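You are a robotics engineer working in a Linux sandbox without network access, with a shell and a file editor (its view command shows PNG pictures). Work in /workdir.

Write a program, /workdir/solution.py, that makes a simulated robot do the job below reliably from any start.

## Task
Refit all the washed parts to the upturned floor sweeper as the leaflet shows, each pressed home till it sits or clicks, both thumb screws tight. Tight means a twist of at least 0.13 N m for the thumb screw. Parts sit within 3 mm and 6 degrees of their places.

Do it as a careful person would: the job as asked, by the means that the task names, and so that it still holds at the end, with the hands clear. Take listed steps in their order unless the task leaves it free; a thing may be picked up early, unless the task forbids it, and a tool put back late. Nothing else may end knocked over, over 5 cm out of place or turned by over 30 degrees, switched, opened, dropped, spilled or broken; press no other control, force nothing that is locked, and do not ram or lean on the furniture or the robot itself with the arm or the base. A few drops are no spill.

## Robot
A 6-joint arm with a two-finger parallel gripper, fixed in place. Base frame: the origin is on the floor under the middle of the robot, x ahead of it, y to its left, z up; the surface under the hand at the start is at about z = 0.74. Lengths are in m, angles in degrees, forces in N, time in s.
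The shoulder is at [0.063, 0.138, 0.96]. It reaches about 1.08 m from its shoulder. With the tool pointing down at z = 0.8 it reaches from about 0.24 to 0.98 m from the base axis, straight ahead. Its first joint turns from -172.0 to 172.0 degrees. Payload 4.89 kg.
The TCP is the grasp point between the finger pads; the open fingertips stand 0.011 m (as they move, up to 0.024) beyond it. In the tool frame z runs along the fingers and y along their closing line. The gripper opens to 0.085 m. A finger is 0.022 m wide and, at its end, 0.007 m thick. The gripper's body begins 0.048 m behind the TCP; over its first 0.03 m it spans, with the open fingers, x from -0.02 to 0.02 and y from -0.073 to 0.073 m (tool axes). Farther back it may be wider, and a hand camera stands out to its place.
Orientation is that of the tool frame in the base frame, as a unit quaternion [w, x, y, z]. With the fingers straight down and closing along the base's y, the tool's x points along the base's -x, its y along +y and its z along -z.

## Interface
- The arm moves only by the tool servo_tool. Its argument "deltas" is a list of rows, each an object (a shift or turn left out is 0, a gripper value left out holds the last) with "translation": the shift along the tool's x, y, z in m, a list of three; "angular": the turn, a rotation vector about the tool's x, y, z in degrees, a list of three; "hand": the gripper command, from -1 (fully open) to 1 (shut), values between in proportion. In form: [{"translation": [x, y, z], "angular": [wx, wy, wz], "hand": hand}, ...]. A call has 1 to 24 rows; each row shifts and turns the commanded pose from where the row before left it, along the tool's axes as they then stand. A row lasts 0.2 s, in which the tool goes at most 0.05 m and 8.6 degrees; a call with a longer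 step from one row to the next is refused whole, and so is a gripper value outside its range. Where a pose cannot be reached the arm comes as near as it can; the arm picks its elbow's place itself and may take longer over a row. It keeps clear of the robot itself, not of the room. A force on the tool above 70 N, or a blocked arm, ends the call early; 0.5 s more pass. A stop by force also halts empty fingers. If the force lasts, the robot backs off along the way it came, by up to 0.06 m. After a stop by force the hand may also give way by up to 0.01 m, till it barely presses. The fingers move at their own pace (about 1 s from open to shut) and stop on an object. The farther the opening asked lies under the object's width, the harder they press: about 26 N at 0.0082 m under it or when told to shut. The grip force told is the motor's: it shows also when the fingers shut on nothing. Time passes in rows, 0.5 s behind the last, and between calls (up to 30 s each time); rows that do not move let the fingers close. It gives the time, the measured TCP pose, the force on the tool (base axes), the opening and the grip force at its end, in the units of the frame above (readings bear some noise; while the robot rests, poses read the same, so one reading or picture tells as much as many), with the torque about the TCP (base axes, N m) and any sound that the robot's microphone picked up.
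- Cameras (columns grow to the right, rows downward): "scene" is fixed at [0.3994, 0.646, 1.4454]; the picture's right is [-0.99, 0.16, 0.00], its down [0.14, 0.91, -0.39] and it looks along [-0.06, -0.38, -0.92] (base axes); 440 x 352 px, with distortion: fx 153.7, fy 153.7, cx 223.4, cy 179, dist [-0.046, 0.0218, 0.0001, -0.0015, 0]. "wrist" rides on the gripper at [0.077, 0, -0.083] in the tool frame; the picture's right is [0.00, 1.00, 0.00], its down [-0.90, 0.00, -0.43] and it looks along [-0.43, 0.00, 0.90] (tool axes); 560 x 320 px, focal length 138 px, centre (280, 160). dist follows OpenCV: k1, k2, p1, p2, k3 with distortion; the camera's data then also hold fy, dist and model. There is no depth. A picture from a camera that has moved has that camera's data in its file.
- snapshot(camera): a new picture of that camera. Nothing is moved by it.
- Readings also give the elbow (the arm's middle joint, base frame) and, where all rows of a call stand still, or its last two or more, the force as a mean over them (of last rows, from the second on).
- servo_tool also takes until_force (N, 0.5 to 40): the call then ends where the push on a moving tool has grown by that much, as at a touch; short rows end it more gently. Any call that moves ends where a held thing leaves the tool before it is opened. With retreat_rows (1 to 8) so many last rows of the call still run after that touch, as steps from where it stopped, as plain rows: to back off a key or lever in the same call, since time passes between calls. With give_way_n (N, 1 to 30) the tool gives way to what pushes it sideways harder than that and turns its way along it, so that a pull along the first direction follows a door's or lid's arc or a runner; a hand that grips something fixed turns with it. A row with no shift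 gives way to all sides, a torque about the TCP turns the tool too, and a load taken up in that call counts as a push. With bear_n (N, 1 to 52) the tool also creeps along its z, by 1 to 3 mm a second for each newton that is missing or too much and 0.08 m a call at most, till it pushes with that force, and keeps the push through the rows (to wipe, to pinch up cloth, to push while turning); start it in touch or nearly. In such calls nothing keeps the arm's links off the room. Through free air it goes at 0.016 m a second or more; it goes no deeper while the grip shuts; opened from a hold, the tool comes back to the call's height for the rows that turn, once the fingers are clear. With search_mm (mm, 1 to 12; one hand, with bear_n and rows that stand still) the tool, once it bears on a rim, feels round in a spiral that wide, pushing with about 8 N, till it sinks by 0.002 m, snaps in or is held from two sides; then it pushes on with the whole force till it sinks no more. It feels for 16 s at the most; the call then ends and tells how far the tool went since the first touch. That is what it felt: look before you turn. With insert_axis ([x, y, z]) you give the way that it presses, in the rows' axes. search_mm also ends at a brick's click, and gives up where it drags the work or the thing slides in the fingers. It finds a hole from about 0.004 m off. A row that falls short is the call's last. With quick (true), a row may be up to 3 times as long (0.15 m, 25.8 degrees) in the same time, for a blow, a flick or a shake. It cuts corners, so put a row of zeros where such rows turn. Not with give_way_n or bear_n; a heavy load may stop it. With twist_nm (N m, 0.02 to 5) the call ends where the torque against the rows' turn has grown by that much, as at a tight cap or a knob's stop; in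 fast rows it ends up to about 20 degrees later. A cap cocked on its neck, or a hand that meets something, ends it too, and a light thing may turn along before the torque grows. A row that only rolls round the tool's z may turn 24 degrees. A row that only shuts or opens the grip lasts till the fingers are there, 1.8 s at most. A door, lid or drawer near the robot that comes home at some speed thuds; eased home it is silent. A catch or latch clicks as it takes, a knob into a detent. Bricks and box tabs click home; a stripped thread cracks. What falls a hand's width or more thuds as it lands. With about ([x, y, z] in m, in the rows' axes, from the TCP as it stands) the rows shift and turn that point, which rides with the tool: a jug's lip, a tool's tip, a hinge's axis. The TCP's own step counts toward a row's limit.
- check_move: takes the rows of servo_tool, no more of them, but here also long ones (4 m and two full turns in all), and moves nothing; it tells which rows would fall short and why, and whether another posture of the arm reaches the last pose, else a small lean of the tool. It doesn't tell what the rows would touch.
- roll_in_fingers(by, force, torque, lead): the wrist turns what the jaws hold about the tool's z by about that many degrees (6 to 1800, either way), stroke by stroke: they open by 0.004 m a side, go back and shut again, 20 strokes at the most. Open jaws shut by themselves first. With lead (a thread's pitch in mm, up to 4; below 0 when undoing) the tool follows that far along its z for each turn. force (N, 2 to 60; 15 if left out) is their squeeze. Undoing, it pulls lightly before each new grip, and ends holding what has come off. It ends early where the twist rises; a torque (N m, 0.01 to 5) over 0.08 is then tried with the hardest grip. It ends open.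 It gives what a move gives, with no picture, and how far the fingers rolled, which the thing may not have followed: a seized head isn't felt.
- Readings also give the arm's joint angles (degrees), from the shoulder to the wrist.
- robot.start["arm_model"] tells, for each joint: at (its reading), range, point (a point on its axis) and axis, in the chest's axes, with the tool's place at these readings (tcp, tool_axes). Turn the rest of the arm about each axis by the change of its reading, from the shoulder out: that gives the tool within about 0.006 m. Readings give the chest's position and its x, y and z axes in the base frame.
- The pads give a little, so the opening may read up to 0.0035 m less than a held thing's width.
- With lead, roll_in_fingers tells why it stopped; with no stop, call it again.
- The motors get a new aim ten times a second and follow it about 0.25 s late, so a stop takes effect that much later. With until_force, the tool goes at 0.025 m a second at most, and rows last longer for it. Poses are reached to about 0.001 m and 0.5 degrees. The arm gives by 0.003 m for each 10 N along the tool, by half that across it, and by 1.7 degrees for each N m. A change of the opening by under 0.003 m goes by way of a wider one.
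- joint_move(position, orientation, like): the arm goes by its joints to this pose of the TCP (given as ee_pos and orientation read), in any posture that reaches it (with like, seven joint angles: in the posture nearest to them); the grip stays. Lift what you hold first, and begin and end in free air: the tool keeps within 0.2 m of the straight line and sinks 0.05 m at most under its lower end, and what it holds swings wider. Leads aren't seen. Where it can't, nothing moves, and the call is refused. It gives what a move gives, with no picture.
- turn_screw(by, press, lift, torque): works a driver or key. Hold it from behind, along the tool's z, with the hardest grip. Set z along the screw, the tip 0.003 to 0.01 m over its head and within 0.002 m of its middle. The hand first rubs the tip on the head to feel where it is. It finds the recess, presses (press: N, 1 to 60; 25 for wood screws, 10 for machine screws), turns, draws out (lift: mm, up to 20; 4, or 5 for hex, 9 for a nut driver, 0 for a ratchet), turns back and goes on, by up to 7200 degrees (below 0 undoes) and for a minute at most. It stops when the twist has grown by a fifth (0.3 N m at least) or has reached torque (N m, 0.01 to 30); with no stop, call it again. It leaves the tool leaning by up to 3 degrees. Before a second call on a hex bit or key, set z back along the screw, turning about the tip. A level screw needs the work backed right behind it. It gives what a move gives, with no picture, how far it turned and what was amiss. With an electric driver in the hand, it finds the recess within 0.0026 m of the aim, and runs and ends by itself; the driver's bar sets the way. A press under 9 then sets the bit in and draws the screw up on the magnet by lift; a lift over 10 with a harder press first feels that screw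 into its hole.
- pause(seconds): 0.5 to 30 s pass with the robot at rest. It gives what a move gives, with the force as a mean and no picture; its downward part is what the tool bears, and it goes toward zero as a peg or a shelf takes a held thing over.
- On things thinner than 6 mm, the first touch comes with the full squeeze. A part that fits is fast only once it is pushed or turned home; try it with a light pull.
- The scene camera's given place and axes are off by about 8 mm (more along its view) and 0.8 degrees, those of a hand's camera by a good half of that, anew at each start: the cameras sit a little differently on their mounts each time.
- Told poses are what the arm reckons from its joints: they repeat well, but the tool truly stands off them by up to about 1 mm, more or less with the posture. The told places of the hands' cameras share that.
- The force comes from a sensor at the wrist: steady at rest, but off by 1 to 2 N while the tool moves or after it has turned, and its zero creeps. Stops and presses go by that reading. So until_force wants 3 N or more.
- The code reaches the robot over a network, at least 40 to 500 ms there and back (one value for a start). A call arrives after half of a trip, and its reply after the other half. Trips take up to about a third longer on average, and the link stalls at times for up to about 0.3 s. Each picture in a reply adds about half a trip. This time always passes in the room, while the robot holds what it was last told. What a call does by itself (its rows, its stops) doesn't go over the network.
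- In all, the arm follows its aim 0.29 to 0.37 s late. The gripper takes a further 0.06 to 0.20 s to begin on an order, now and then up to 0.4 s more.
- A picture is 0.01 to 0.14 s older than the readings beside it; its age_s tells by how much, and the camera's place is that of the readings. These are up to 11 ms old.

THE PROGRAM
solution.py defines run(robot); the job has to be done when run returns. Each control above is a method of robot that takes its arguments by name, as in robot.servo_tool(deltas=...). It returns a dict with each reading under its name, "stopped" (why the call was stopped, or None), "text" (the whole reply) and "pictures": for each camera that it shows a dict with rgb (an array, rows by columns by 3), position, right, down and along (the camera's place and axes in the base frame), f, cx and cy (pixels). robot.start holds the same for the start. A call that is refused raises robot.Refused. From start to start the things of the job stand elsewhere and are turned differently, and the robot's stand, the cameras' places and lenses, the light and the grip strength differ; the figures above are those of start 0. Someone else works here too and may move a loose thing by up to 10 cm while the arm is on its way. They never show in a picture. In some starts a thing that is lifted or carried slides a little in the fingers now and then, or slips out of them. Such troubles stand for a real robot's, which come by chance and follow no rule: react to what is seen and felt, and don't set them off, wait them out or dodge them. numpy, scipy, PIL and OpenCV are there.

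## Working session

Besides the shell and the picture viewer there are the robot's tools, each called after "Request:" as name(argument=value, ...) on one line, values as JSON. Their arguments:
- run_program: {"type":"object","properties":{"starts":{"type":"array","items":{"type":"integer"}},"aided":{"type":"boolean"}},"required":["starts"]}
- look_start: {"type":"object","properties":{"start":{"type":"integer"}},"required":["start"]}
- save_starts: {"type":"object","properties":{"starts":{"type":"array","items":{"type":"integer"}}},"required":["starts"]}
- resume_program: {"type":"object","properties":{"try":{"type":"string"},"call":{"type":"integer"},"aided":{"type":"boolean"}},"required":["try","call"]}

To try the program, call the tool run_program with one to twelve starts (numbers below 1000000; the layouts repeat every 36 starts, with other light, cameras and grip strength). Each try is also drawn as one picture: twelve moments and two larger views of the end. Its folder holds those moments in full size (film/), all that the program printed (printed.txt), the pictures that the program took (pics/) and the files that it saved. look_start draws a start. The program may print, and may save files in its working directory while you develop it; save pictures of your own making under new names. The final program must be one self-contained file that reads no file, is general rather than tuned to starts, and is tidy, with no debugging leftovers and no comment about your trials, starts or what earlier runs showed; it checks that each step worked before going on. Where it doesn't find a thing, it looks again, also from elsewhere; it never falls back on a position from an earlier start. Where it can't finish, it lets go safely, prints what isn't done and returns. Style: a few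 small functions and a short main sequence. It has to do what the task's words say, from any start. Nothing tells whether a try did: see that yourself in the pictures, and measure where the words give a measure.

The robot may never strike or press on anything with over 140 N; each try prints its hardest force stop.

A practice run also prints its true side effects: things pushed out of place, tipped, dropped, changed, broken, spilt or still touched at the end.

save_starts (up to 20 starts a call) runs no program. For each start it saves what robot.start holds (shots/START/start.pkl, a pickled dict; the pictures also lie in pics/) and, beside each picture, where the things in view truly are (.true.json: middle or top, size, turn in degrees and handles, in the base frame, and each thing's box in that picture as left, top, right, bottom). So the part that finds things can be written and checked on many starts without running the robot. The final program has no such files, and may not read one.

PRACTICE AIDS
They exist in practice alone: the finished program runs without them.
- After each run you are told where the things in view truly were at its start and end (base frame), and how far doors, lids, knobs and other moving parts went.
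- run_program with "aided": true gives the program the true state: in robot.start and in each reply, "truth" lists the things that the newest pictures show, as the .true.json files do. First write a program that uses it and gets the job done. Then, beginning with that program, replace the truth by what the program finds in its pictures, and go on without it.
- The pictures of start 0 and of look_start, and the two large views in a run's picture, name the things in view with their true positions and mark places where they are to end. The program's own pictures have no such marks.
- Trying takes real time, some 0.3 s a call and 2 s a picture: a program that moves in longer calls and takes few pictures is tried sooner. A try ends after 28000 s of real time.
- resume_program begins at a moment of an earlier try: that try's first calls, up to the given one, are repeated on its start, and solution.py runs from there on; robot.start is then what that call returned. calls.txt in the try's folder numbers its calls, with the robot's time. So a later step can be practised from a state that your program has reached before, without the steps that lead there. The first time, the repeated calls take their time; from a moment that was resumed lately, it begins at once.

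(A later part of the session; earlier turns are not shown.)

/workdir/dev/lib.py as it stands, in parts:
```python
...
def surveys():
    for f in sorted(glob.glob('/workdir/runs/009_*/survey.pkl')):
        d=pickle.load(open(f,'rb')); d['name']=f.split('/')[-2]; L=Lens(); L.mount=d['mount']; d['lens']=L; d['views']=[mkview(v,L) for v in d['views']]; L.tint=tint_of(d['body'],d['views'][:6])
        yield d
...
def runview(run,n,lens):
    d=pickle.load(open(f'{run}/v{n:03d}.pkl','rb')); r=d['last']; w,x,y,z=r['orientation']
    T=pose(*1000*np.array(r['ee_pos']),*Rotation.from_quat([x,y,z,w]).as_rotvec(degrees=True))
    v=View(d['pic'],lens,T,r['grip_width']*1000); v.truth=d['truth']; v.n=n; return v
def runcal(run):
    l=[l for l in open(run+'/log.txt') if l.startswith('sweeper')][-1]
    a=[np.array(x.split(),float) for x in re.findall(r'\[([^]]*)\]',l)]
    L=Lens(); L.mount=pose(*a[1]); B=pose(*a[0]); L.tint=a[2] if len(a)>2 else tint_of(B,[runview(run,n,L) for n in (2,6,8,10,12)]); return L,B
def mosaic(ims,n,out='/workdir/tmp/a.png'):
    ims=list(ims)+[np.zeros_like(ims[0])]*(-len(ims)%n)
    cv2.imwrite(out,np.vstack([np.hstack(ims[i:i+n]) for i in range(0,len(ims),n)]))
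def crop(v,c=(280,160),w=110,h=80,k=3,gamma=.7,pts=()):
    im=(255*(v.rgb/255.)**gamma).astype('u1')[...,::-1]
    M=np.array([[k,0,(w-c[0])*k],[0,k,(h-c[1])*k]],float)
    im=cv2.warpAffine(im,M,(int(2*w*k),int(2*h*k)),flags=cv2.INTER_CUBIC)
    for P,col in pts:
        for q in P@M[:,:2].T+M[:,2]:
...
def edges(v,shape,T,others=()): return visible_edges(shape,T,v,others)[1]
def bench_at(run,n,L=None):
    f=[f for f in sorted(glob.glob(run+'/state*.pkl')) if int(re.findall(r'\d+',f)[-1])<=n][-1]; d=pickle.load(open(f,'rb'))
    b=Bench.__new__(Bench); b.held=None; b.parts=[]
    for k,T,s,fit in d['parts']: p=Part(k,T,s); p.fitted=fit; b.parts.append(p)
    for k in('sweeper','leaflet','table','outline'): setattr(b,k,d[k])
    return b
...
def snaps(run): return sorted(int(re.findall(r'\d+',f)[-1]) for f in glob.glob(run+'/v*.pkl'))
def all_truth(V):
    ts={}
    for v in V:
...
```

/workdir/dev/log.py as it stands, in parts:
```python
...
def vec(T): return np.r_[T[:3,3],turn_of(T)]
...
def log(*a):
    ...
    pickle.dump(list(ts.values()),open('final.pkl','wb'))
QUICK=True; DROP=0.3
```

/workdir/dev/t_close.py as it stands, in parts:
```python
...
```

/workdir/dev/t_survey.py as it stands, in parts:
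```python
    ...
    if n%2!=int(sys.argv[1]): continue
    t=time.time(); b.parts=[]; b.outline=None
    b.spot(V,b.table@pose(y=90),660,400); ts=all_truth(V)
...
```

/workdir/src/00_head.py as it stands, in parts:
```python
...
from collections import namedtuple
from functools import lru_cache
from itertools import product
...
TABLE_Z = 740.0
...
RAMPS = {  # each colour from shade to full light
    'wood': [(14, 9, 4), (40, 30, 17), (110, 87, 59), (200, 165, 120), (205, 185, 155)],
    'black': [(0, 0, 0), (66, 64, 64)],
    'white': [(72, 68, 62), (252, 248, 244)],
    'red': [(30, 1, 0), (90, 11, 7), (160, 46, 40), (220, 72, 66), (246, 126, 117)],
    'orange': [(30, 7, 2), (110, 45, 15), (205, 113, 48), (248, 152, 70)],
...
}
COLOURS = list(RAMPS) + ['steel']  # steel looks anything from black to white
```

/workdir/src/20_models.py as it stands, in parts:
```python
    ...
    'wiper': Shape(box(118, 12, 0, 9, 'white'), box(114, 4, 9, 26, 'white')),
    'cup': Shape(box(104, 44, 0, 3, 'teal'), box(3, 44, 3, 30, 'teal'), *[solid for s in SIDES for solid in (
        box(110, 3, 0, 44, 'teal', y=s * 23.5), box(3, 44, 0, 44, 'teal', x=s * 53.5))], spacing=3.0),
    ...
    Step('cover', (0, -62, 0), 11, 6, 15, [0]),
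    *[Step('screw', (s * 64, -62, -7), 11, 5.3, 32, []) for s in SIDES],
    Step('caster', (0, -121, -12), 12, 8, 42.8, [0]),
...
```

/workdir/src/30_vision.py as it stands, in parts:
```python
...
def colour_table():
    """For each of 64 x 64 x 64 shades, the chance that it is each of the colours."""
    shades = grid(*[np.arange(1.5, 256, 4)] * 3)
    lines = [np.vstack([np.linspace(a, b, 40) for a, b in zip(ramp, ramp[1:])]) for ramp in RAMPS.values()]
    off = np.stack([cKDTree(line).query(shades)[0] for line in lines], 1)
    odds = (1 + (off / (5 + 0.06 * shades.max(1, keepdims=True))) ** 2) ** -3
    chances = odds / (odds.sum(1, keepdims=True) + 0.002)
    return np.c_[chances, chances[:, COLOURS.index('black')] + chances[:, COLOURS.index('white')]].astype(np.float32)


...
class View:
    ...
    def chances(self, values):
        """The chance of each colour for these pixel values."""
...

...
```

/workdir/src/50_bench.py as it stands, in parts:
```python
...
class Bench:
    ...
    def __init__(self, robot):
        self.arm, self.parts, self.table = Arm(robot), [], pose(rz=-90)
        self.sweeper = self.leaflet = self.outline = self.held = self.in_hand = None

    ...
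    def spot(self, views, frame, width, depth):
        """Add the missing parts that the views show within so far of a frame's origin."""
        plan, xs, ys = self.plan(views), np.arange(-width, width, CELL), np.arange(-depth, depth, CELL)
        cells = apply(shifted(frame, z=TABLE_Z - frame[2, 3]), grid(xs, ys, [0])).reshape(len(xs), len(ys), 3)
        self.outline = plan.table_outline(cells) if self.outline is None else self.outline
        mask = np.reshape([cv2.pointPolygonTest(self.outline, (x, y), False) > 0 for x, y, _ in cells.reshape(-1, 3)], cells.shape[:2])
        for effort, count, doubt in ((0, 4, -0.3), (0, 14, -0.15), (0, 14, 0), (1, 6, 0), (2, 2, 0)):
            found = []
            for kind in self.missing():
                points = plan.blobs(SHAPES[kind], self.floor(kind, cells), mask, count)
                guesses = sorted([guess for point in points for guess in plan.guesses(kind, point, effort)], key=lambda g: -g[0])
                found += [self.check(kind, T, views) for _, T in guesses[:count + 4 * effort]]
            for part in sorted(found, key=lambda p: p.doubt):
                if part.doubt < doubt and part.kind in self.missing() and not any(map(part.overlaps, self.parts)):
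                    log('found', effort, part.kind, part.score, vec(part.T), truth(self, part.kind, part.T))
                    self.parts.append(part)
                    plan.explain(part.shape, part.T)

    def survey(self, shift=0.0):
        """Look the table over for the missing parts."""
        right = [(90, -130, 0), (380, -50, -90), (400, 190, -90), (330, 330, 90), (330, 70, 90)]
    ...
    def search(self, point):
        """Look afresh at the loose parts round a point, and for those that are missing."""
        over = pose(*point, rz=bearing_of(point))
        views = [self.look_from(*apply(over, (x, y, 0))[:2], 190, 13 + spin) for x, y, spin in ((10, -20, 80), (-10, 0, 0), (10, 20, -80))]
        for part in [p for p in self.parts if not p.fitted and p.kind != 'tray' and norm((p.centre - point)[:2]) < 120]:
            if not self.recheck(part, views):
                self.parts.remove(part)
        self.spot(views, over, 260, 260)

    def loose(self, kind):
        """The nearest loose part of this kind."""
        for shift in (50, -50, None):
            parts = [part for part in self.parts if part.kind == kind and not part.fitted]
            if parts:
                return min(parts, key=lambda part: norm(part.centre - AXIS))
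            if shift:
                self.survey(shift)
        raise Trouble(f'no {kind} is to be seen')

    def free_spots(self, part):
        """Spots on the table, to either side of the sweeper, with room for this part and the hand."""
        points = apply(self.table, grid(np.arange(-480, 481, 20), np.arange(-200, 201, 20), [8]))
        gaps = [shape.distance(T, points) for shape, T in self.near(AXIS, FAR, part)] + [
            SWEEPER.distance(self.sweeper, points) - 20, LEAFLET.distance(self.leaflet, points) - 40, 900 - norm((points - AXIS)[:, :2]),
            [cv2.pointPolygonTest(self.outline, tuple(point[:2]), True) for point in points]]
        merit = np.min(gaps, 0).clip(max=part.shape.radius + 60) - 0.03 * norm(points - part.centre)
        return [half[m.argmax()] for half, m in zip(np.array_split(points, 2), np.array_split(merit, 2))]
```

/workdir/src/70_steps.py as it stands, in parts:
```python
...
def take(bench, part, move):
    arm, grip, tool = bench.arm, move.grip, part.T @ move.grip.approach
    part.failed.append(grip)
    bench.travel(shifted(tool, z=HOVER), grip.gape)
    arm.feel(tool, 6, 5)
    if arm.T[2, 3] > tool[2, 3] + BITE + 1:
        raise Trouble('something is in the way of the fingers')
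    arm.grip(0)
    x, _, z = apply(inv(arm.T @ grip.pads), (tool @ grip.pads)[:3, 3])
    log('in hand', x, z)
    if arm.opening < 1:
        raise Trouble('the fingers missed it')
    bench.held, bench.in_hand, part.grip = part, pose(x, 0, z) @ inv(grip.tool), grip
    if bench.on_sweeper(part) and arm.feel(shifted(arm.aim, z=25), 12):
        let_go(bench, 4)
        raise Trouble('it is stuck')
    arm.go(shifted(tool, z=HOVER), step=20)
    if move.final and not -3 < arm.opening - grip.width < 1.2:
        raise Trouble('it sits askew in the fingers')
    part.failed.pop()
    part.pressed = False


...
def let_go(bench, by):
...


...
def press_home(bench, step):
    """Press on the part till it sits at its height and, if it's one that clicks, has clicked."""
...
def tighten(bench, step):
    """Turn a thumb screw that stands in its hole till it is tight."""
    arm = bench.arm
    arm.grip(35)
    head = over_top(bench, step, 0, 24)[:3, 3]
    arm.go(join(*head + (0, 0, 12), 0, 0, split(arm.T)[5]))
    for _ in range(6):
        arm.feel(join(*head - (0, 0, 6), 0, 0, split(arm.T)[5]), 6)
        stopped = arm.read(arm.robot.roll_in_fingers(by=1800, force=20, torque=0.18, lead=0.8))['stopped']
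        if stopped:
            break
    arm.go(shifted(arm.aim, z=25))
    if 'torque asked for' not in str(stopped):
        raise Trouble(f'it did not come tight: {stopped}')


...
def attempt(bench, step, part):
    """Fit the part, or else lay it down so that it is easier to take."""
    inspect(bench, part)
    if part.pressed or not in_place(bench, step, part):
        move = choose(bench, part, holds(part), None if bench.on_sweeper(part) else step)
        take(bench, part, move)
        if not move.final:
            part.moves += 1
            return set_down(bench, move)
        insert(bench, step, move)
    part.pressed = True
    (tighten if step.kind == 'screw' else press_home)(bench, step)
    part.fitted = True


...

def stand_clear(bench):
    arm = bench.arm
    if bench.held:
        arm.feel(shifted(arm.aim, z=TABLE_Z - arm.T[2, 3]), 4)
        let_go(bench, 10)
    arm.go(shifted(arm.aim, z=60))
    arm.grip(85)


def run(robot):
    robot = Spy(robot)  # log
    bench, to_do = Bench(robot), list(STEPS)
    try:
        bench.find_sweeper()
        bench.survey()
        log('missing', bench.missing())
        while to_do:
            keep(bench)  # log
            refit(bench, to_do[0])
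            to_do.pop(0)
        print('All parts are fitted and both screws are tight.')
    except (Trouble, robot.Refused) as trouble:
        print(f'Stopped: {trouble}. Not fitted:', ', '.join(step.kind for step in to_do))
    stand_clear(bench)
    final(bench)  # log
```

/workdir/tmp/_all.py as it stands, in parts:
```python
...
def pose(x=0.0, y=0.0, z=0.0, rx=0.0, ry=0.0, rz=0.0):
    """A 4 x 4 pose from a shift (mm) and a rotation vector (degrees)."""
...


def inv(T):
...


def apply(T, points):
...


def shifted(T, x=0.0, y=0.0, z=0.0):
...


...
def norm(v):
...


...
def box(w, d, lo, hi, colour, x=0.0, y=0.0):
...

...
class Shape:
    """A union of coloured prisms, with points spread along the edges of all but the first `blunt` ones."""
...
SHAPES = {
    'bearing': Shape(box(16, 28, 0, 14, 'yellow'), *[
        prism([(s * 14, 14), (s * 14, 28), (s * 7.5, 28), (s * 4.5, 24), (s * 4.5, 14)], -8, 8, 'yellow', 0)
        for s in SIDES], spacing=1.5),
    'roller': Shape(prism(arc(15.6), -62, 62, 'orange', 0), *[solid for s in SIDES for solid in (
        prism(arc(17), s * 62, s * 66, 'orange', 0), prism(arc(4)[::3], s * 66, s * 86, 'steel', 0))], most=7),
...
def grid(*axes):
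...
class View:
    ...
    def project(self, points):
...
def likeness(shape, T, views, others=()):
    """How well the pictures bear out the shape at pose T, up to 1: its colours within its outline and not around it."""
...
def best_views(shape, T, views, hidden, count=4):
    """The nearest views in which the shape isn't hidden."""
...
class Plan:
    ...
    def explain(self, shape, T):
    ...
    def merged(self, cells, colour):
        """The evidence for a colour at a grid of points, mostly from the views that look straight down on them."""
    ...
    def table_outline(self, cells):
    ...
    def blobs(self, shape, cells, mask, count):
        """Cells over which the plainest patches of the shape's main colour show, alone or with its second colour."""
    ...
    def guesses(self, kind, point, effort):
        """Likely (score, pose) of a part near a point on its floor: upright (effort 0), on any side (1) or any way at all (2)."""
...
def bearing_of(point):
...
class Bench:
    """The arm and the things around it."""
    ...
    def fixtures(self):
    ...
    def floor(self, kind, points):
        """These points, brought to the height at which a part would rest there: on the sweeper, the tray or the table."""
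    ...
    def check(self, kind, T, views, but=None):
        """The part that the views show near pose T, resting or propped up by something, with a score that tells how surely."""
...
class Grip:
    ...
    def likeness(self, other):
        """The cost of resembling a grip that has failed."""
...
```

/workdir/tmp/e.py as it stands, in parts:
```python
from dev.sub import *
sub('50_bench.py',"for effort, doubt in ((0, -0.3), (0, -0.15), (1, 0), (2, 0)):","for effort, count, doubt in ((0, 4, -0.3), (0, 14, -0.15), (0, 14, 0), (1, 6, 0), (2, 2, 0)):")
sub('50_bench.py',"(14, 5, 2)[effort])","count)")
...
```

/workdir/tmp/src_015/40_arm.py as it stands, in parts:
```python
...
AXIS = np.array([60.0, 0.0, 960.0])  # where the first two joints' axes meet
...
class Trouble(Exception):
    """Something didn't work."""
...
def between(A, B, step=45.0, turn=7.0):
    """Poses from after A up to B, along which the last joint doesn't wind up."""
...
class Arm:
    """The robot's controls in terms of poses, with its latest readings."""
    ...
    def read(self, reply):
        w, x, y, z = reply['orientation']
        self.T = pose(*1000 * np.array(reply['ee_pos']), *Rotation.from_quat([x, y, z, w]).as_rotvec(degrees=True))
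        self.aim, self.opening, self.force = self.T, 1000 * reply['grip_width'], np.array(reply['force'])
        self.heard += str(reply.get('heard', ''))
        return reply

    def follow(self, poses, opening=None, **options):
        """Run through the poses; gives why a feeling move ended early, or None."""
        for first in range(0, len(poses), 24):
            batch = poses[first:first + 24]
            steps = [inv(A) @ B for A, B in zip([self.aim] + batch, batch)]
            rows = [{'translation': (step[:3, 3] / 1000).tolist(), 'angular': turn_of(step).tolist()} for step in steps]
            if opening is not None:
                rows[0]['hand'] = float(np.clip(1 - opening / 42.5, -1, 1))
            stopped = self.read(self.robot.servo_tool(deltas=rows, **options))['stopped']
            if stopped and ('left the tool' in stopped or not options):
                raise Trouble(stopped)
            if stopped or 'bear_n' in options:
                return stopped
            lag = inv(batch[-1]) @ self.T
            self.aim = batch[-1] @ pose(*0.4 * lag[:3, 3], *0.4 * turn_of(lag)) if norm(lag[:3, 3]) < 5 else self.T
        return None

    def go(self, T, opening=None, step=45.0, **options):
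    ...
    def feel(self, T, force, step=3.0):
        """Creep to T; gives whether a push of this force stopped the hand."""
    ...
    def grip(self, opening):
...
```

View /workdir/tmp/a.png

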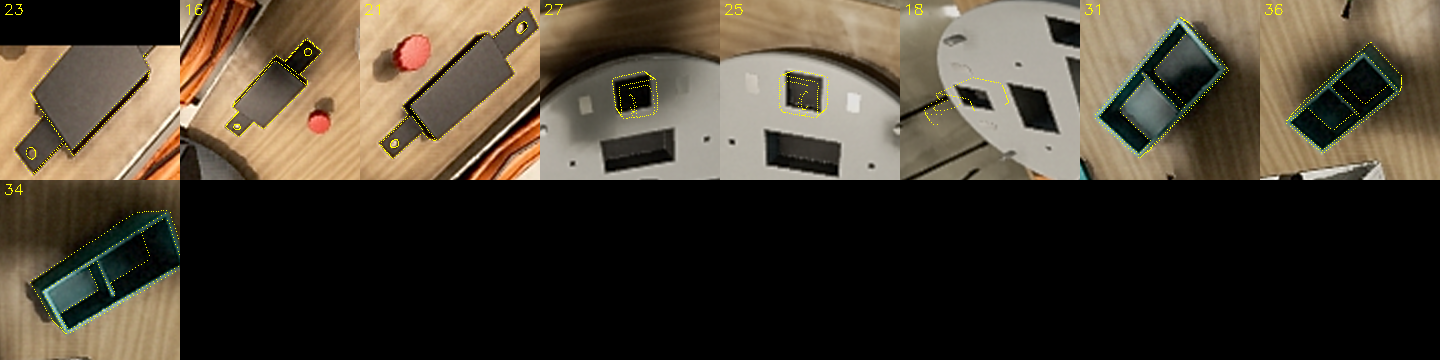

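```bash
cd /workdir && ./two dev/t_close.py '016_*' > tmp/base_close.txt; cat tmp/base_close.txt; python3 - <<'E'
from dev.sub import *
sub('00_head.py',"'black': [(0, 0, 0), (66, 64, 64)],","'black': [(0, 0, 0), (60, 58, 58), (96, 88, 82)],")
sub('20_models.py',"""Shape(box(104, 44, 0, 3, 'teal'), box(3, 44, 3, 30, 'teal'), *[""","""Shape(box(3, 44, 3, 30, 'teal'), box(104, 44, 0, 3, 'wood'), *[""")
E
./two dev/t_close.py '016_*';  ./two dev/t_survey.py '01[56]_*'
```

```text
_start1 mean 1.3 score 1.14 | bearing 1.05 [-1 1 0] y1 t10 #108 
start31 mean 2.0 score 1.04 | wiper 0.81 [-1 0 0] y0 t0 #134 | wiper 0.54 [-4 3 -7] y0 t0 #152
s each 0.7
start22 mean 0.8 score 1.25 
_start5 mean 0.7 score 1.01 | wiper 0.73 [0 0 0] y0 t0 #118 
s each 0.7
_start1 mean 1.3 score 1.15 | bearing 1.05 [-1 1 0] y1 t10 #108 
start31 mean 2.0 score 1.02 | wiper 0.74 [-1 -1 0] y0 t0 #134 | wiper 0.55 [-4 3 -7] y0 t0 #152
s each 0.7
start22 mean 0.8 score 1.24 
_start5 mean 0.7 score 0.99 | wiper 0.60 [0 0 0] y0 t0 #118 
s each 0.7
015_start1 19 [] | roller 1.05 [ 1 -2 5] y0 t0 
015_start12 15 ['screw'] 
Traceback (most recent call last):
 File "/workdir/dev/t_survey.py", line 19, in <module>
 i=norm((bl-c)[:,:2]).argmin(); G=plan.guesses(k,bl[i],0)
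ValueError: attempt to get argmin of an empty sequence
015_start11 40 ['caster'] | roller 0.88 [ 1 -2 5] y-1 t0 
 caster [-489. -49. 17.] rank 16 [ 4. 12. -17.] [([-3.0, 4.0], 0.56, 7)] [63, 54, 53, 51, 48, 48]
015_start16 24 [] 
015_start3 18 [] 
015_start8 17 [] | screw 0.73 [ 8 -8 -4] y0 t-91
016_start22 14 [] 
016_start5 36 ['filter'] 
 filter [-293. 239. 17.] rank 1 [ -0. -2. -17.] [([-0.0, 0.0], 0.53, 103)] [104, 103]
```

```bash
cd /workdir && python3 - <<'E'
from dev.sub import *
sub('00_head.py',"""    'black': [(0, 0, 0), (60, 58, 58), (96, 88, 82)],
    'white': [(72, 68, 62), (252, 248, 244)],
""","""    'steel': [(0, 0, 0), (62, 60, 60), (72, 68, 62), (252, 248, 244)],
""")
sub('00_head.py',"COLOURS = list(RAMPS) + ['steel']  # steel looks anything from black to white","COLOURS = list(RAMPS) + ['black', 'white']  # the dark and the light end of steel")
sub('30_vision.py',"""    return np.c_[chances, chances[:, COLOURS.index('black')] + chances[:, COLOURS.index('white')]].astype(np.float32)""",
"""    dark_light = np.c_[105 - shades.mean(1), shades.mean(1) - 45].clip(0, 30) / 30
    return np.c_[chances, chances[:, [COLOURS.index('steel')]] * dark_light].astype(np.float32)""")
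sub('/workdir/dev/t_survey.py',"            i=norm(","            if not len(bl): print('   ',k,c,'no blob'); continue\n            i=norm(")
E
./two dev/t_close.py '016_*';  ./two dev/t_survey.py '01[56]_*'
```

```text
_start1 mean 1.3 score 1.14 | bearing 1.04 [-1 1 0] y1 t10 #108 
start31 mean 2.0 score 1.10 | wiper 0.63 [-4 3 -7] y0 t0 #152
s each 0.7
start22 mean 0.8 score 1.27 
_start5 mean 0.7 score 1.03 | wiper 0.76 [0 0 0] y0 t0 #118 
s each 0.8
015_start1 19 [] | roller 1.05 [ 1 -3 5] y0 t0 
015_start12 17 [] 
015_start18 18 [] | filter 0.80 [-1 1 0] y-9 t0 | filter 0.68 [ 0 1 -1] y-11 t0 
015_start5 25 [] | filter 0.55 [2 1 0] y12 t0
016_start1 17 [] | roller 1.03 [ 1 -3 5] y1 t0 
016_start31 16 [] 
015_start11 35 ['caster'] 
 caster [-489. -49. 17.] rank 15 [ 7. 9. -17.] [([-4.0, 4.0], 0.59, 29)] [222, 219, 150, 144, 108, 104]
015_start16 20 [] 
015_start3 15 [] 
015_start8 16 [] | screw 0.74 [ 8 -8 -4] y0 t-91
016_start22 14 [] 
016_start5 24 [] | filter 0.58 [ 2 0 -1] y12 t0
```

```bash
cd /workdir && cat > dev/t_x.py <<'E'
from dev.lib import *
ims=[]
for run,k in (('runs/015_start11','caster'),('runs/015_start5','filter')):
    L,B=runcal(run); V=[runview(run,n,L) for n in snaps(run)[6:16]]; b=bench_at(run,min(int(re.findall(r'\d+',f)[-1]) for f in glob.glob(run+'/state*')))
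    S=SHAPES[k]; b.parts=[p for p in b.parts if p.kind!=k]
    plan=b.plan(V); xs,ys=np.arange(-660,660,4),np.arange(-400,400,4); cells=apply(b.table@pose(y=90),grid(xs,ys,[0])).reshape(len(xs),len(ys),3)
    bl=plan.blobs(S,b.floor(k,cells),np.reshape([cv2.pointPolygonTest(b.outline, (x, y), False) > 0 for x, y, _ in cells.reshape(-1, 3)], cells.shape[:2]),14)
    G=sorted([g for p in bl for g in plan.guesses(k,p,0)],key=lambda g:-g[0])
    for i,(s,T) in enumerate(G):
        p=b.check(k,T,V); q=apply(inv(b.table),T[:3,3]); print(k,round(s),q.round(),round(p.score,2),round(likeness(S,p.T,best_views(S,T,V,b.fixtures()),b.fixtures()),2))
        if i<3 or p.score>.5:
          for v in best_views(S,T,V,b.fixtures(),4 if p.score>.5 else 1):
            ims.append(crop(v,v.project(apply(T,S.middle)),30,25,4,.8,[(edges(v,S,p.T),(0,255,255))]))
mosaic(ims,6)
E
./py dev/t_x.py
```

```text
caster 225 [-648.  257.    0.] 0.1 -0.02
caster 213 [-645.  249.    0.] 0.11 -0.01
caster 144 [-634.  207.    0.] 0.09 0.03
caster 114 [-656.  329.    0.] 0.03 -0.08
caster 104 [-627.   50.    0.] 0.46 0.3
caster 100 [-626.   50.    0.] 0.38 0.28
caster 97 [-592. -186.    0.] 0.33 0.15
caster 93 [-637.  171.    0.] 0.23 0.13
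caster 89 [-634.  122.    0.] 0.53 0.32
caster 83 [-550.  -79.    0.] 0.4 0.22
caster 82 [-549.  -79.    0.] 0.42 0.27
caster 82 [-549.  -79.    0.] 0.39 0.26
caster 64 [173. 124.   0.] 0.51 0.41
caster 60 [-597. -145.    0.] 0.07 0.05
caster 56 [-664.  397.    0.] 0.0 -0.16
caster 38 [-258.  491.    0.] 0.05 -0.07
caster 34 [-663.  408.    0.] 0.0 -0.2
caster 31 [-262.  487.    0.] 0.11 -0.07
caster 31 [-363. -190.    0.] 0.36 0.1
caster 29 [-495.  -49.    0.] 0.59 0.34
caster 28 [-363. -190.    0.] 0.36 0.09
caster 14 [-207. -167.    0.] 0.41 0.09
filter 194 [ 234. -113.    0.] 0.77 0.56
filter 135 [-290.  243.    0.] 0.55 0.38
```

View /workdir/tmp/a.png

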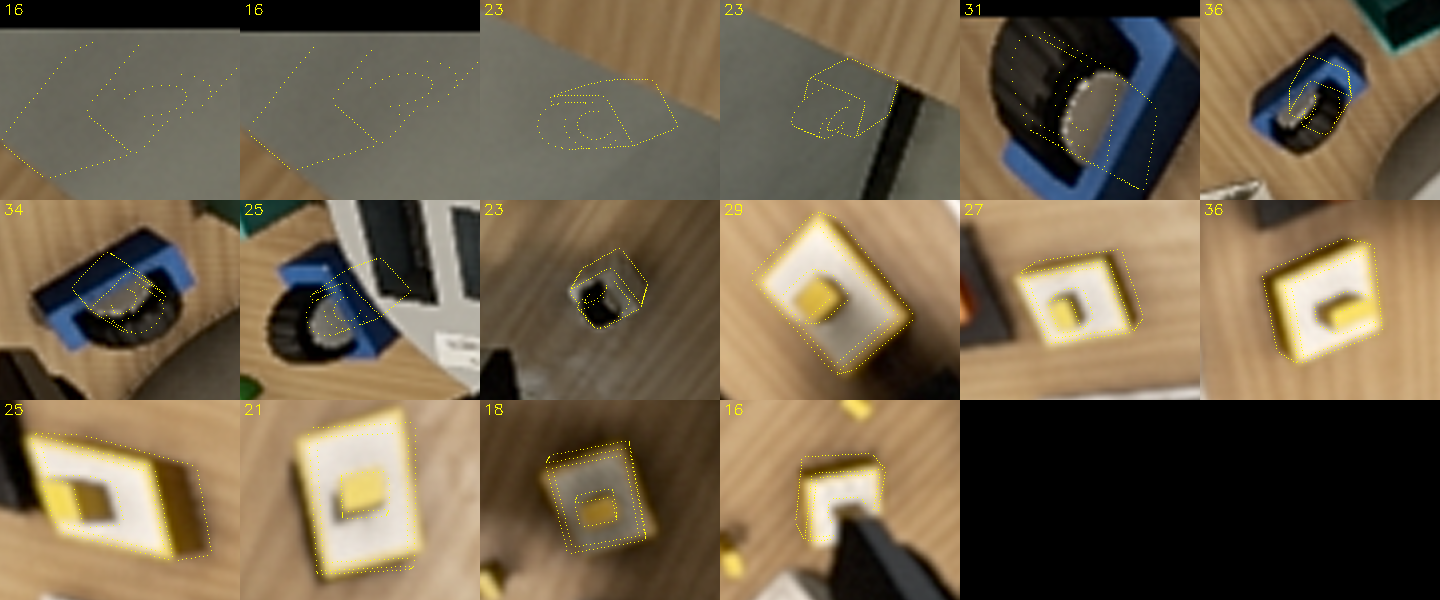

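```bash
cd /workdir && grep -h "roll_" runs/01[0-3]_*/log.txt | cut -c1-420 | head -14; grep -h -i -A3 "roll_in" runs/01[0-1]_start0/calls.txt | head -8 | cut -c1-300
```

```text
  #270 roll_ 0 {'by': 1800, 'force': 20, 'torque': 0.18, 'lead': 1.0} p [309.1 453.9 858.2] F [0.3 0.4 1.3] w 0.0 g 20.6 the jaws are shut, and hold nothing {'mean force': [-0.08, 0.36, 1.7], 'stops so far': '1, the hardest at 83 N', 'fingers rolled': 0.0, 'strokes': 0}
  #288 roll_ 0 {'by': 1800, 'force': 20, 'torque': 0.18, 'lead': 1.0} p [401.3 365.1 845.4] F [ 1.1 -2.   0.6] w 34.8 g 0.0  {'mean force': [1.41, -1.53, 0.5], 'stops so far': '1, the hardest at 83 N', 'fingers rolled': 970.0, 'strokes': 6}
  #251 roll_ 0 {'by': 1800, 'force': 20, 'torque': 0.18, 'lead': 0.8} p [305.2 451.2 840.8] F [ 0.9 -2.2  0.3] w 35.2 g 0.0  {'fingers rolled': 1140.0, 'strokes': 7}
  #253 roll_ 0 {'by': 1800, 'force': 20, 'torque': 0.18, 'lead': 0.8} p [305.  451.7 840.6] F [ 0.3 -1.9  0.1] w 35.2 g 0.1  {'fingers rolled': 900.0, 'strokes': 6}
  #255 roll_ 0 {'by': 1800, 'force': 20, 'torque': 0.18, 'lead': 0.8} p [305.  451.1 840.6] F [ 0.2 -1.7  0.1] w 35.2 g 0.0 the twist at the wrist rose to the torque asked for {'fingers rolled': 125.0, 'strokes': 3}
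  #272 roll_ 0 {'by': 1800, 'force': 20, 'torque': 0.18, 'lead': 0.8} p [394.6 359.8 840.1] F [ 0.1 -0.6  0.2] w 35.6 g 0.5  {'fingers rolled': 970.0, 'strokes': 6}
  #274 roll_ 0 {'by': 1800, 'force': 20, 'torque': 0.18, 'lead': 0.8} p [394.5 360.5 840.4] F [ 0.4 -0.7 -0.3] w 35.2 g 0.0  {'fingers rolled': 900.0, 'strokes': 6}
  #276 roll_ 0 {'by': 1800, 'force': 20, 'torque': 0.18, 'lead': 0.8} p [394.4 360.  840.4] F [-0.2  0.2 -0.6] w 35.2 g 0.1 the twist at the wrist rose to the torque asked for {'fingers rolled': 301.0, 'strokes': 4}
  #255 roll_ 0 {'by': 1800, 'force': 20, 'torque': 0.18, 'lead': 0.8} p [308.9 456.2 839.5] F [-2.4  1.2 -0.7] w 35.5 g 0.0  {'fingers rolled': 970.0, 'strokes': 6}
  #257 roll_ 0 {'by': 1800, 'force': 20, 'torque': 0.18, 'lead': 0.8} p [308.5 455.5 838. ] F [-2.   0.7 -1.1] w 35.5 g 0.0  {'fingers rolled': 900.0, 'strokes': 6}
  #259 roll_ 0 {'by': 1800, 'force': 20, 'torque': 0.18, 'lead': 0.8} p [308.2 455.9 838.3] F [ 1.1 -0.8  0.8] w 35.5 g 0.0 the twist at the wrist rose to the torque asked for {'fingers rolled': 304.0, 'strokes': 4}
  #284 roll_ 0 {'by': 1800, 'force': 20, 'torque': 0.18, 'lead': 0.8} p [396.6 523.5 843.9] F [-8.3 -4.1 -5.7] w 35.3 g 0.1  {'fingers rolled': 1050.0, 'strokes': 7}
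  #286 roll_ 0 {'by': 1800, 'force': 20, 'torque': 0.18, 'lead': 0.8} p [396.4 523.9 843.5] F [-9.5 -3.7 -5.5] w 35.3 g 0.1  {'fingers rolled': 900.0, 'strokes': 6}
  #288 roll_ 0 {'by': 1800, 'force': 20, 'torque': 0.18, 'lead': 0.8} p [396.1 523.5 843.9] F [2.7 0.5 0.4] w 35.3 g 0.0 the twist at the wrist rose to the torque asked for {'fingers rolled': 226.0, 'strokes': 5}
270 568.1 s roll_in_fingers
271 569.5 s servo_tool
272 571.9 s servo_tool
273 572.0 s snapshot
--
288 667.1 s roll_in_fingers
289 668.5 s servo_tool
290 670.5 s servo_tool
```

```bash
cd /workdir && python3 - <<'E'
from dev.sub import *
sub('50_bench.py',"self.arm, self.parts, self.table = Arm(robot), [], pose(rz=-90)","self.arm, self.parts, self.hunches, self.table = Arm(robot), [], [], pose(rz=-90)")
sub('50_bench.py',"(x, y), False) > 0 for","(x, y), True) > 10 for")
sub('50_bench.py',"""                    plan.explain(part.shape, part.T)

    def survey""","""                    plan.explain(part.shape, part.T)
            self.hunches += [part for part in found if 0 < part.doubt < 0.35]

    def survey""")
sub('50_bench.py',"""        self.spot(views, over, 260, 260)
""","""        self.spot(views, over, 260, 260)
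        self.hunches = [hunch for hunch in self.hunches if norm((hunch.centre - point)[:2]) > 40]
""")
between('50_bench.py',"    def loose(","    def free_spots",'''    def loose(self, kind):
        """The nearest loose part of this kind. If none is known, look closely at what resembled one, then all over again."""
        for tries in range(10):
            parts = [part for part in self.parts if part.kind == kind and not part.fitted]
            hunches = [hunch for hunch in self.hunches if hunch.kind == kind and not any(map(hunch.overlaps, self.parts))]
            if parts:
                return min(parts, key=lambda part: norm(part.centre - AXIS))
            if tries in (2, 5):
                self.survey(50 * (-1) ** tries)
            elif hunches:
                self.search(min(hunches, key=lambda hunch: hunch.doubt).centre)
        raise Trouble(f'no {kind} is to be seen')

''')
sub('40_arm.py',"""        self.heard += str(reply.get('heard', ''))
        return reply
""","""        self.heard += str(reply.get('heard', ''))

    def call(self, control, **arguments):
        \"\"\"Work one of the robot's controls; gives why it was stopped, or None.\"\"\"
        try:
            reply = control(**arguments)
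        except self.robot.Refused as refusal:
            raise Trouble(refusal) from None
        self.read(reply)
        return reply['stopped']
""")
sub('40_arm.py',"self.read(self.robot.servo_tool(deltas=rows, **options))['stopped']","self.call(self.robot.servo_tool, deltas=rows, **options)")
sub('40_arm.py',"self.aim, self.opening, self.force = self.T, 1000 * reply['grip_width'], np.array(reply['force'])","self.aim, self.opening = self.T, 1000 * reply['grip_width']")
sub('70_steps.py',"arm.read(arm.robot.roll_in_fingers(by=1800, force=20, torque=0.18, lead=0.8))['stopped']","arm.call(arm.robot.roll_in_fingers, by=1800, force=20, torque=0.18, lead=0.8)")
sub('70_steps.py',"    part.failed.append(grip)\n","    part.failed.append(grip)\n    part.pressed = False\n")
sub('70_steps.py',"    part.failed.pop()\n    part.pressed = False\n","    part.failed.pop()\n")
sub('70_steps.py',"""    (tighten if step.kind == 'screw' else press_home)(bench, step)
""","""    if step.kind == 'screw':
        tighten(bench, step)
        if QUICK: step = step._replace(top=36)  # log
    press_home(bench, step)
""")
sub('20_models.py',"(s * 64, -62, -7), 11, 5.3, 32, [])","(s * 64, -62, -9), 13, 7.3, 32, [0])")
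sub('70_steps.py',"head + (0, 0, 12)","head + (0, 0, 14)")
sub('70_steps.py',"head - (0, 0, 6)","head - (0, 0, 4)")
between('70_steps.py',"def stand_clear","def run(",'''def stand_clear(bench):
    """Put down what is still held, and take the open hand out of the way."""
    arm = bench.arm
    with suppress(Trouble):
        if bench.held:
            arm.feel(shifted(arm.aim, z=TABLE_Z - arm.T[2, 3]), 4)
            let_go(bench, 10)
    with suppress(Trouble):
        arm.go(shifted(arm.aim, z=80))
        arm.grip(85)


''')
sub('00_head.py',"from functools","from contextlib import suppress\nfrom functools")
sub('/workdir/dev/lib.py',"b.held=None; b.parts=[]","b.held=None; b.parts=[]; b.hunches=[]")
sub('/workdir/dev/t_survey.py',"b.parts=[]; b.outline","b.parts=[]; b.hunches=[]; b.outline")
sub('/workdir/dev/log.py',"DROP=0.3","DROP=0.0")
E
grep -n "\.force" src/*.py; ./two dev/t_survey.py old; (./py dev/t_plan.py 1 3 7 8 9 11 12 > tmp/p0.txt 2>&1 & ./py dev/t_plan.py 14 19 23 24 28 29 30 35 > tmp/p1.txt 2>&1; wait; cat tmp/p0.txt tmp/p1.txt | cut -c1-250)
```

```text
009_start11 24 [] | roller 1.01 [-2 0 5] y0 t0 | screw 0.73 [-1 3 10] y0 t-115
009_start15 19 [] 
009_start18 23 [] | screw 1.13 [0 6 4] y0 t-115
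009_start23 19 [] 
009_start30 21 [] | screw 1.05 [4 5 0] y0 t0 | screw 0.58 [-4 -2 -4] y0 t-91
009_start44 34 ['screw', 'tray'] 
 screw [-394. -64. -43.] rank 0 [ 11. 4. -20.] [([0.0, 1.0], 1.11, 140)] [140]
009_start13 21 [] | roller 1.01 [-3 3 5] y-1 t0 
009_start16 24 [] 
009_start20 17 [] 
009_start3 18 [] 
009_start4 28 [] | roller 1.07 [-1 1 5] y1 t0 | bearing 1.07 [-1 3 0] y9 t0 | caster? 0.82 | cover 0.77 [0 2 0] y1 t0
009_start9 17 [] | roller 1.04 [-2 0 5] y1 t0 
1 14s 0.67 [ 27. 251.   6.] bearing:201R l40 g6 cr0
3 6s 0.66 [  7. 207.  -9.] battery:242R l30 g72 cr0
7 6s 0.66 [-11. 221. -12.] screw:90 l30 g0 cr0
8 8s 0.59 [ 33. 205.  -6.] bearing:56 l10 g6 cr0, screw:196R l40 g0 cr0
9 4s 0.66 [ -2. 191.  -2.] 
11 19s 0.70 [-88. 223. -12.] screw:359R l60 g6 cr55, screw:126 l60 g6 cr0
12 7s 0.52 [-61. 224.  -3.] battery:242R l30 g72 cr0, wheel:145R l20 g0 cr0
14 12s 0.62 [-18. 191.  -3.] bearing:129R l10 g0 cr0
19 5s 0.68 [-29. 212. -12.] bearing:156R l10 g24 cr0
23 9s 0.55 [-59. 173.  -9.] bearing:128R l10 g0 cr0, brush:219R l30 g0 cr39
24 6s 0.57 [-32. 169.  -2.] bearing:187R l40 g0 cr0, brush:159R l20 g0 cr0
28 8s 0.67 [ 17. 250.   6.] bearing:211R l40 g0 cr0, wheel:144R l20 g0 cr0, brush:159R l20 g0 cr0
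29 5s 0.69 [-20. 237. -18.] brush:219R l30 g0 cr39
30 10s 0.63 [ 11. 221.   5.] screw:127 l60 g6 cr0, brush:166R l20 g6 cr0
35 7s 0.69 [-18. 194.   1.] brush:296R l40 g24 cr71
```

```bash
cd /workdir && cat > dev/t_x.py <<'E'
from dev.lib import *
os.environ['V']='1'
for d in surveys():
    if d['name']!='009_start44': continue
    b=Bench.__new__(Bench); b.sweeper=d['body']; b.leaflet=d['leaf']; b.table=pose(*b.sweeper[:3,3],rz=bearing_of(b.sweeper[:3,3])-90); V=d['views']
    b.parts=[]; b.hunches=[]; b.outline=None
    b.spot(V,b.table@pose(y=90),660,400)
    print([(h.kind,round(h.score,2),vec(h.T)) for h in b.hunches])
    ims=[]
    for t in all_truth(V):
        k=NAMES.get(t['name'])
        if k in('screw','tray'):
            print(k,t['centre'],t['tilt'],t['yaw'],t['foot_top_z']); c=np.array(t['centre'])*1000
            for v in best_views(SHAPES[k],pose(*c),V,b.fixtures(),4): ims.append(crop(v,v.project(c),70,50,2,.8))
    mosaic(ims,4)
E
./py dev/t_x.py | tr -s ' '
```

```text
found 0 bearing 1.65 [418.44 789.3 740. 0. -0. 82.43] 
found 0 cover 1.5 [270.78 714.9 740. -0. 0. 143.31] 
found 0 bearing 1.49 [202.51 902.78 740. 0. -0. 177.04] 
found 0 battery 1.48 [343.33 763.63 740.01 0. 0. -5.62] 
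found 0 lid 1.47 [771.98 270.79 740. -0. -0. 138.93] 
found 0 caster 1.37 [409.57 972.02 740. -0. -0. 130.44] 
found 0 wheel 1.3 [879.1 306.83 740. -0. 0. 158.21] 
found 0 guard 1.3 [598.4 199.31 740. -0. 0. 137.7 ] 
found 0 wiper 1.35 [602.83 304.3 740.01 -0. -0. 127.43] 
found 0 wheel 1.23 [720.85 442.8 740. 0. 0. 120.05] 
found 0 roller 1.18 [111.58 908.8 756.85 -0. 0. 45.01] 
found 0 filter 0.94 [171.04 797.18 740. 0. 0. 107.26] 
found 0 filter 0.9 [728.81 116.5 740. -0. -0. 3.9 ] 
found 0 brush 0.84 [804.51 385.82 740. -0. 0. 26.69] 
found 0 cup 1.02 [652.85 356.83 740. 0. -0. 144.09] 
found 0 brush 0.78 [326.09 895.32 740. -0. 0. 92.68] 
found 1 screw 1.33 [ 283. 639.76 751.8 51.67 -97.71 -103.62] 
[('wiper', np.float64(0.68), array([ 179.93, 1091.06, 740. , 0. , -0. , 45.33])), ('cup', np.float64(0.28), array([1166.63, 282.05, 740. , 0. , -0. , 42.63])), ('cup', np.float64(0.33), array([1071.65, 228.05, 740. , -0. , -0. , 47.3 ])), ('cup', np.float64(0.29), array([1131.98, 313.75, 740. , 0. , -0. , 66.32])), ('cup', np.float64(0.59), array([772.82, 272.27, 740. , -0. , -0. , 138.81])), ('screw', np.float64(0.54), array([262.84, 658.63, 740. , -0. , -0. , -2.16])), ('brush', np.float64(0.3), array([317.11, 760.51, 740. , -0. , 0. , 102.86])), ('tray', np.float64(0.42), array([1124.8 , 633.27, 740. , -0. , 0. , -40.5 ])), ('cup', np.float64(0.28), array([1166.63, 282.05, 740. , 0. , -0. , 42.63])), ('cup', np.float64(0.33), array([1071.65, 228.05, 740. , -0. , -0. , 47.3 ])), ('cup', np.float64(0.29), array([1131.98, 313.75, 740. , 0. , -0. , 66.32])), ('cup', np.float64(0.31), array([1041.5 , 211.52, 740. , 0. , 0. , 37.6 ])), ('cup', np.float64(0.55), array([630.22, 373.18, 740. , -0. , -0. , 144.14])), ('screw', np.float64(0.51), array([262.84, 658.63, 740. , -0.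 , -0. , -2.16])), ('tray', np.float64(0.62), array([ 173.62, 1139.36, 740. , 0. , -0. , 45.23])), ('tray', np.float64(0.68), array([165.02, 643.02, 740. , -0. , 0. , -49.5 ])), ('tray', np.float64(0.44), array([ 156.99, 1122.56, 740. , -0. , -0. , 45.21])), ('tray', np.float64(0.42), array([1124.8 , 633.27, 740. , -0. , 0. , -40.5 ])), ('screw', np.float64(0.51), array([262.84, 658.63, 740. , -0. , -0. , -2.16])), ('tray', np.float64(0.62), array([ 173.62, 1139.36, 740. , 0. , -0. , 45.23])), ('tray', np.float64(0.68), array([165.02, 643.02, 740. , -0. , 0. , -49.5 ])), ('tray', np.float64(0.44), array([ 156.99, 1122.56, 740. , -0. , -0. , 45.21])), ('tray', np.float64(0.42), array([1124.8 , 633.27, 740. , -0. , 0. , -40.5 ])), ('tray', np.float64(0.62), array([ 173.62, 1139.36, 740. , 0. , -0. , 45.23])), ('tray', np.float64(0.68), array([165.02, 643.02, 740. , -0. , 0. , -49.5 ])), ('tray', np.float64(0.44), array([ 156.99, 1122.56, 740. , -0. , -0. , 45.21])), ('tray', np.float64(0.42), array([1124.8 , 633.27, 740. , -0. , 0. , -40.5 ])), ('tray', np.float64(0.69), array([1017.07, 533.81, 784. , -43.33, -99.47, 99.47])), ('tray', np.float64(0.69), array([1016.66, 534.17, 784. , -42.47, -100.23, 100.23])), ('tray', np.float64(0.7), array([1015.97, 534.51, 784. , -42.35, -100.34, 100.34])), ('tray', np.float64(0.67), array([1019.38, 531.58, 784. , -43.36, -99.45, 99.45])), ('tray', np.float64(0.68), array([1016.3 , 534.15, 784. , -42.57, -100.14, 100.14]))]
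screw [0.142, 0.722, 0.76] 0 17.0 [0.744, 0.776]
screw [0.27, 0.651, 0.752] 91 51.0 [0.735, 0.768]
```

View /workdir/tmp/a.png

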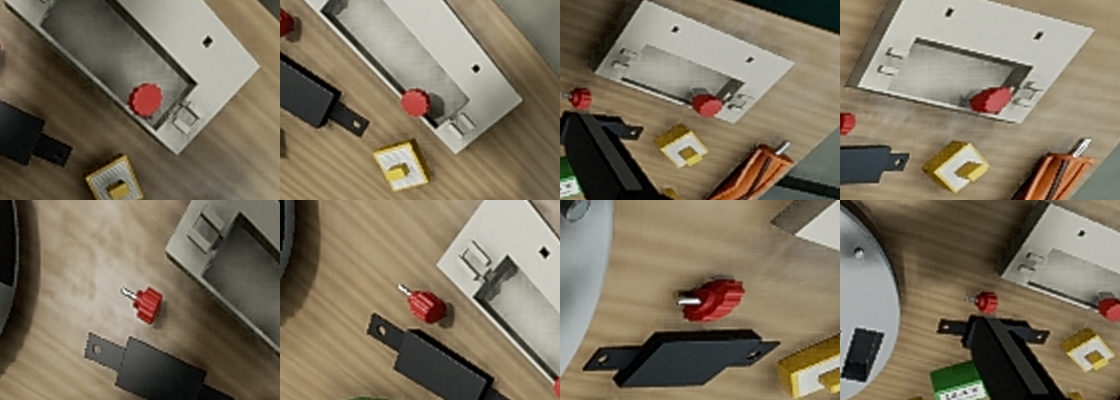

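```bash
cd /workdir && cat > dev/t_out.py <<'E'
from dev.lib import *
def data():
    for d in surveys():
        b=Bench.__new__(Bench); b.sweeper=d['body']; b.leaflet=d['leaf']; b.table=pose(*b.sweeper[:2,3],740,rz=bearing_of(b.sweeper[:3,3])-90); yield d['name'],b,d['views']
    for run in sorted(glob.glob('runs/01[56]_*'))[:-1]:
        L,B=runcal(run); yield run[5:],bench_at(run,min(int(re.findall(r'\d+',f)[-1]) for f in glob.glob(run+'/state*'))),[runview(run,n,L) for n in snaps(run)[6:16]]
ims=[];seen=set()
for name,b,V in data():
    if name[4:] in seen: continue
    seen.add(name[4:]); b.parts=[]
    plan=b.plan(V); xs,ys=np.arange(-660,660,4),np.arange(-400,400,4); F=b.table@pose(y=90); cells=apply(F,grid(xs,ys,[0])).reshape(len(xs),len(ys),3)
    im=cv2.cvtColor((plan.merged(cells,0).T/.65*255).clip(0,255).astype('u1'),cv2.COLOR_GRAY2BGR)
    o=plan.table_outline(cells)[:,0]; q=((apply(inv(F),np.c_[o,o[:,0]*0])[:,:2]+(660,400))/4).astype(np.int32)
    cv2.polylines(im,[q],True,(0,0,255)); im=im[::-1].copy(); cv2.putText(im,name,(3,14),0,.5,(0,255,255)); ims.append(im)
mosaic(ims,5)
E
./py dev/t_out.py
```

```text
(no output)
```

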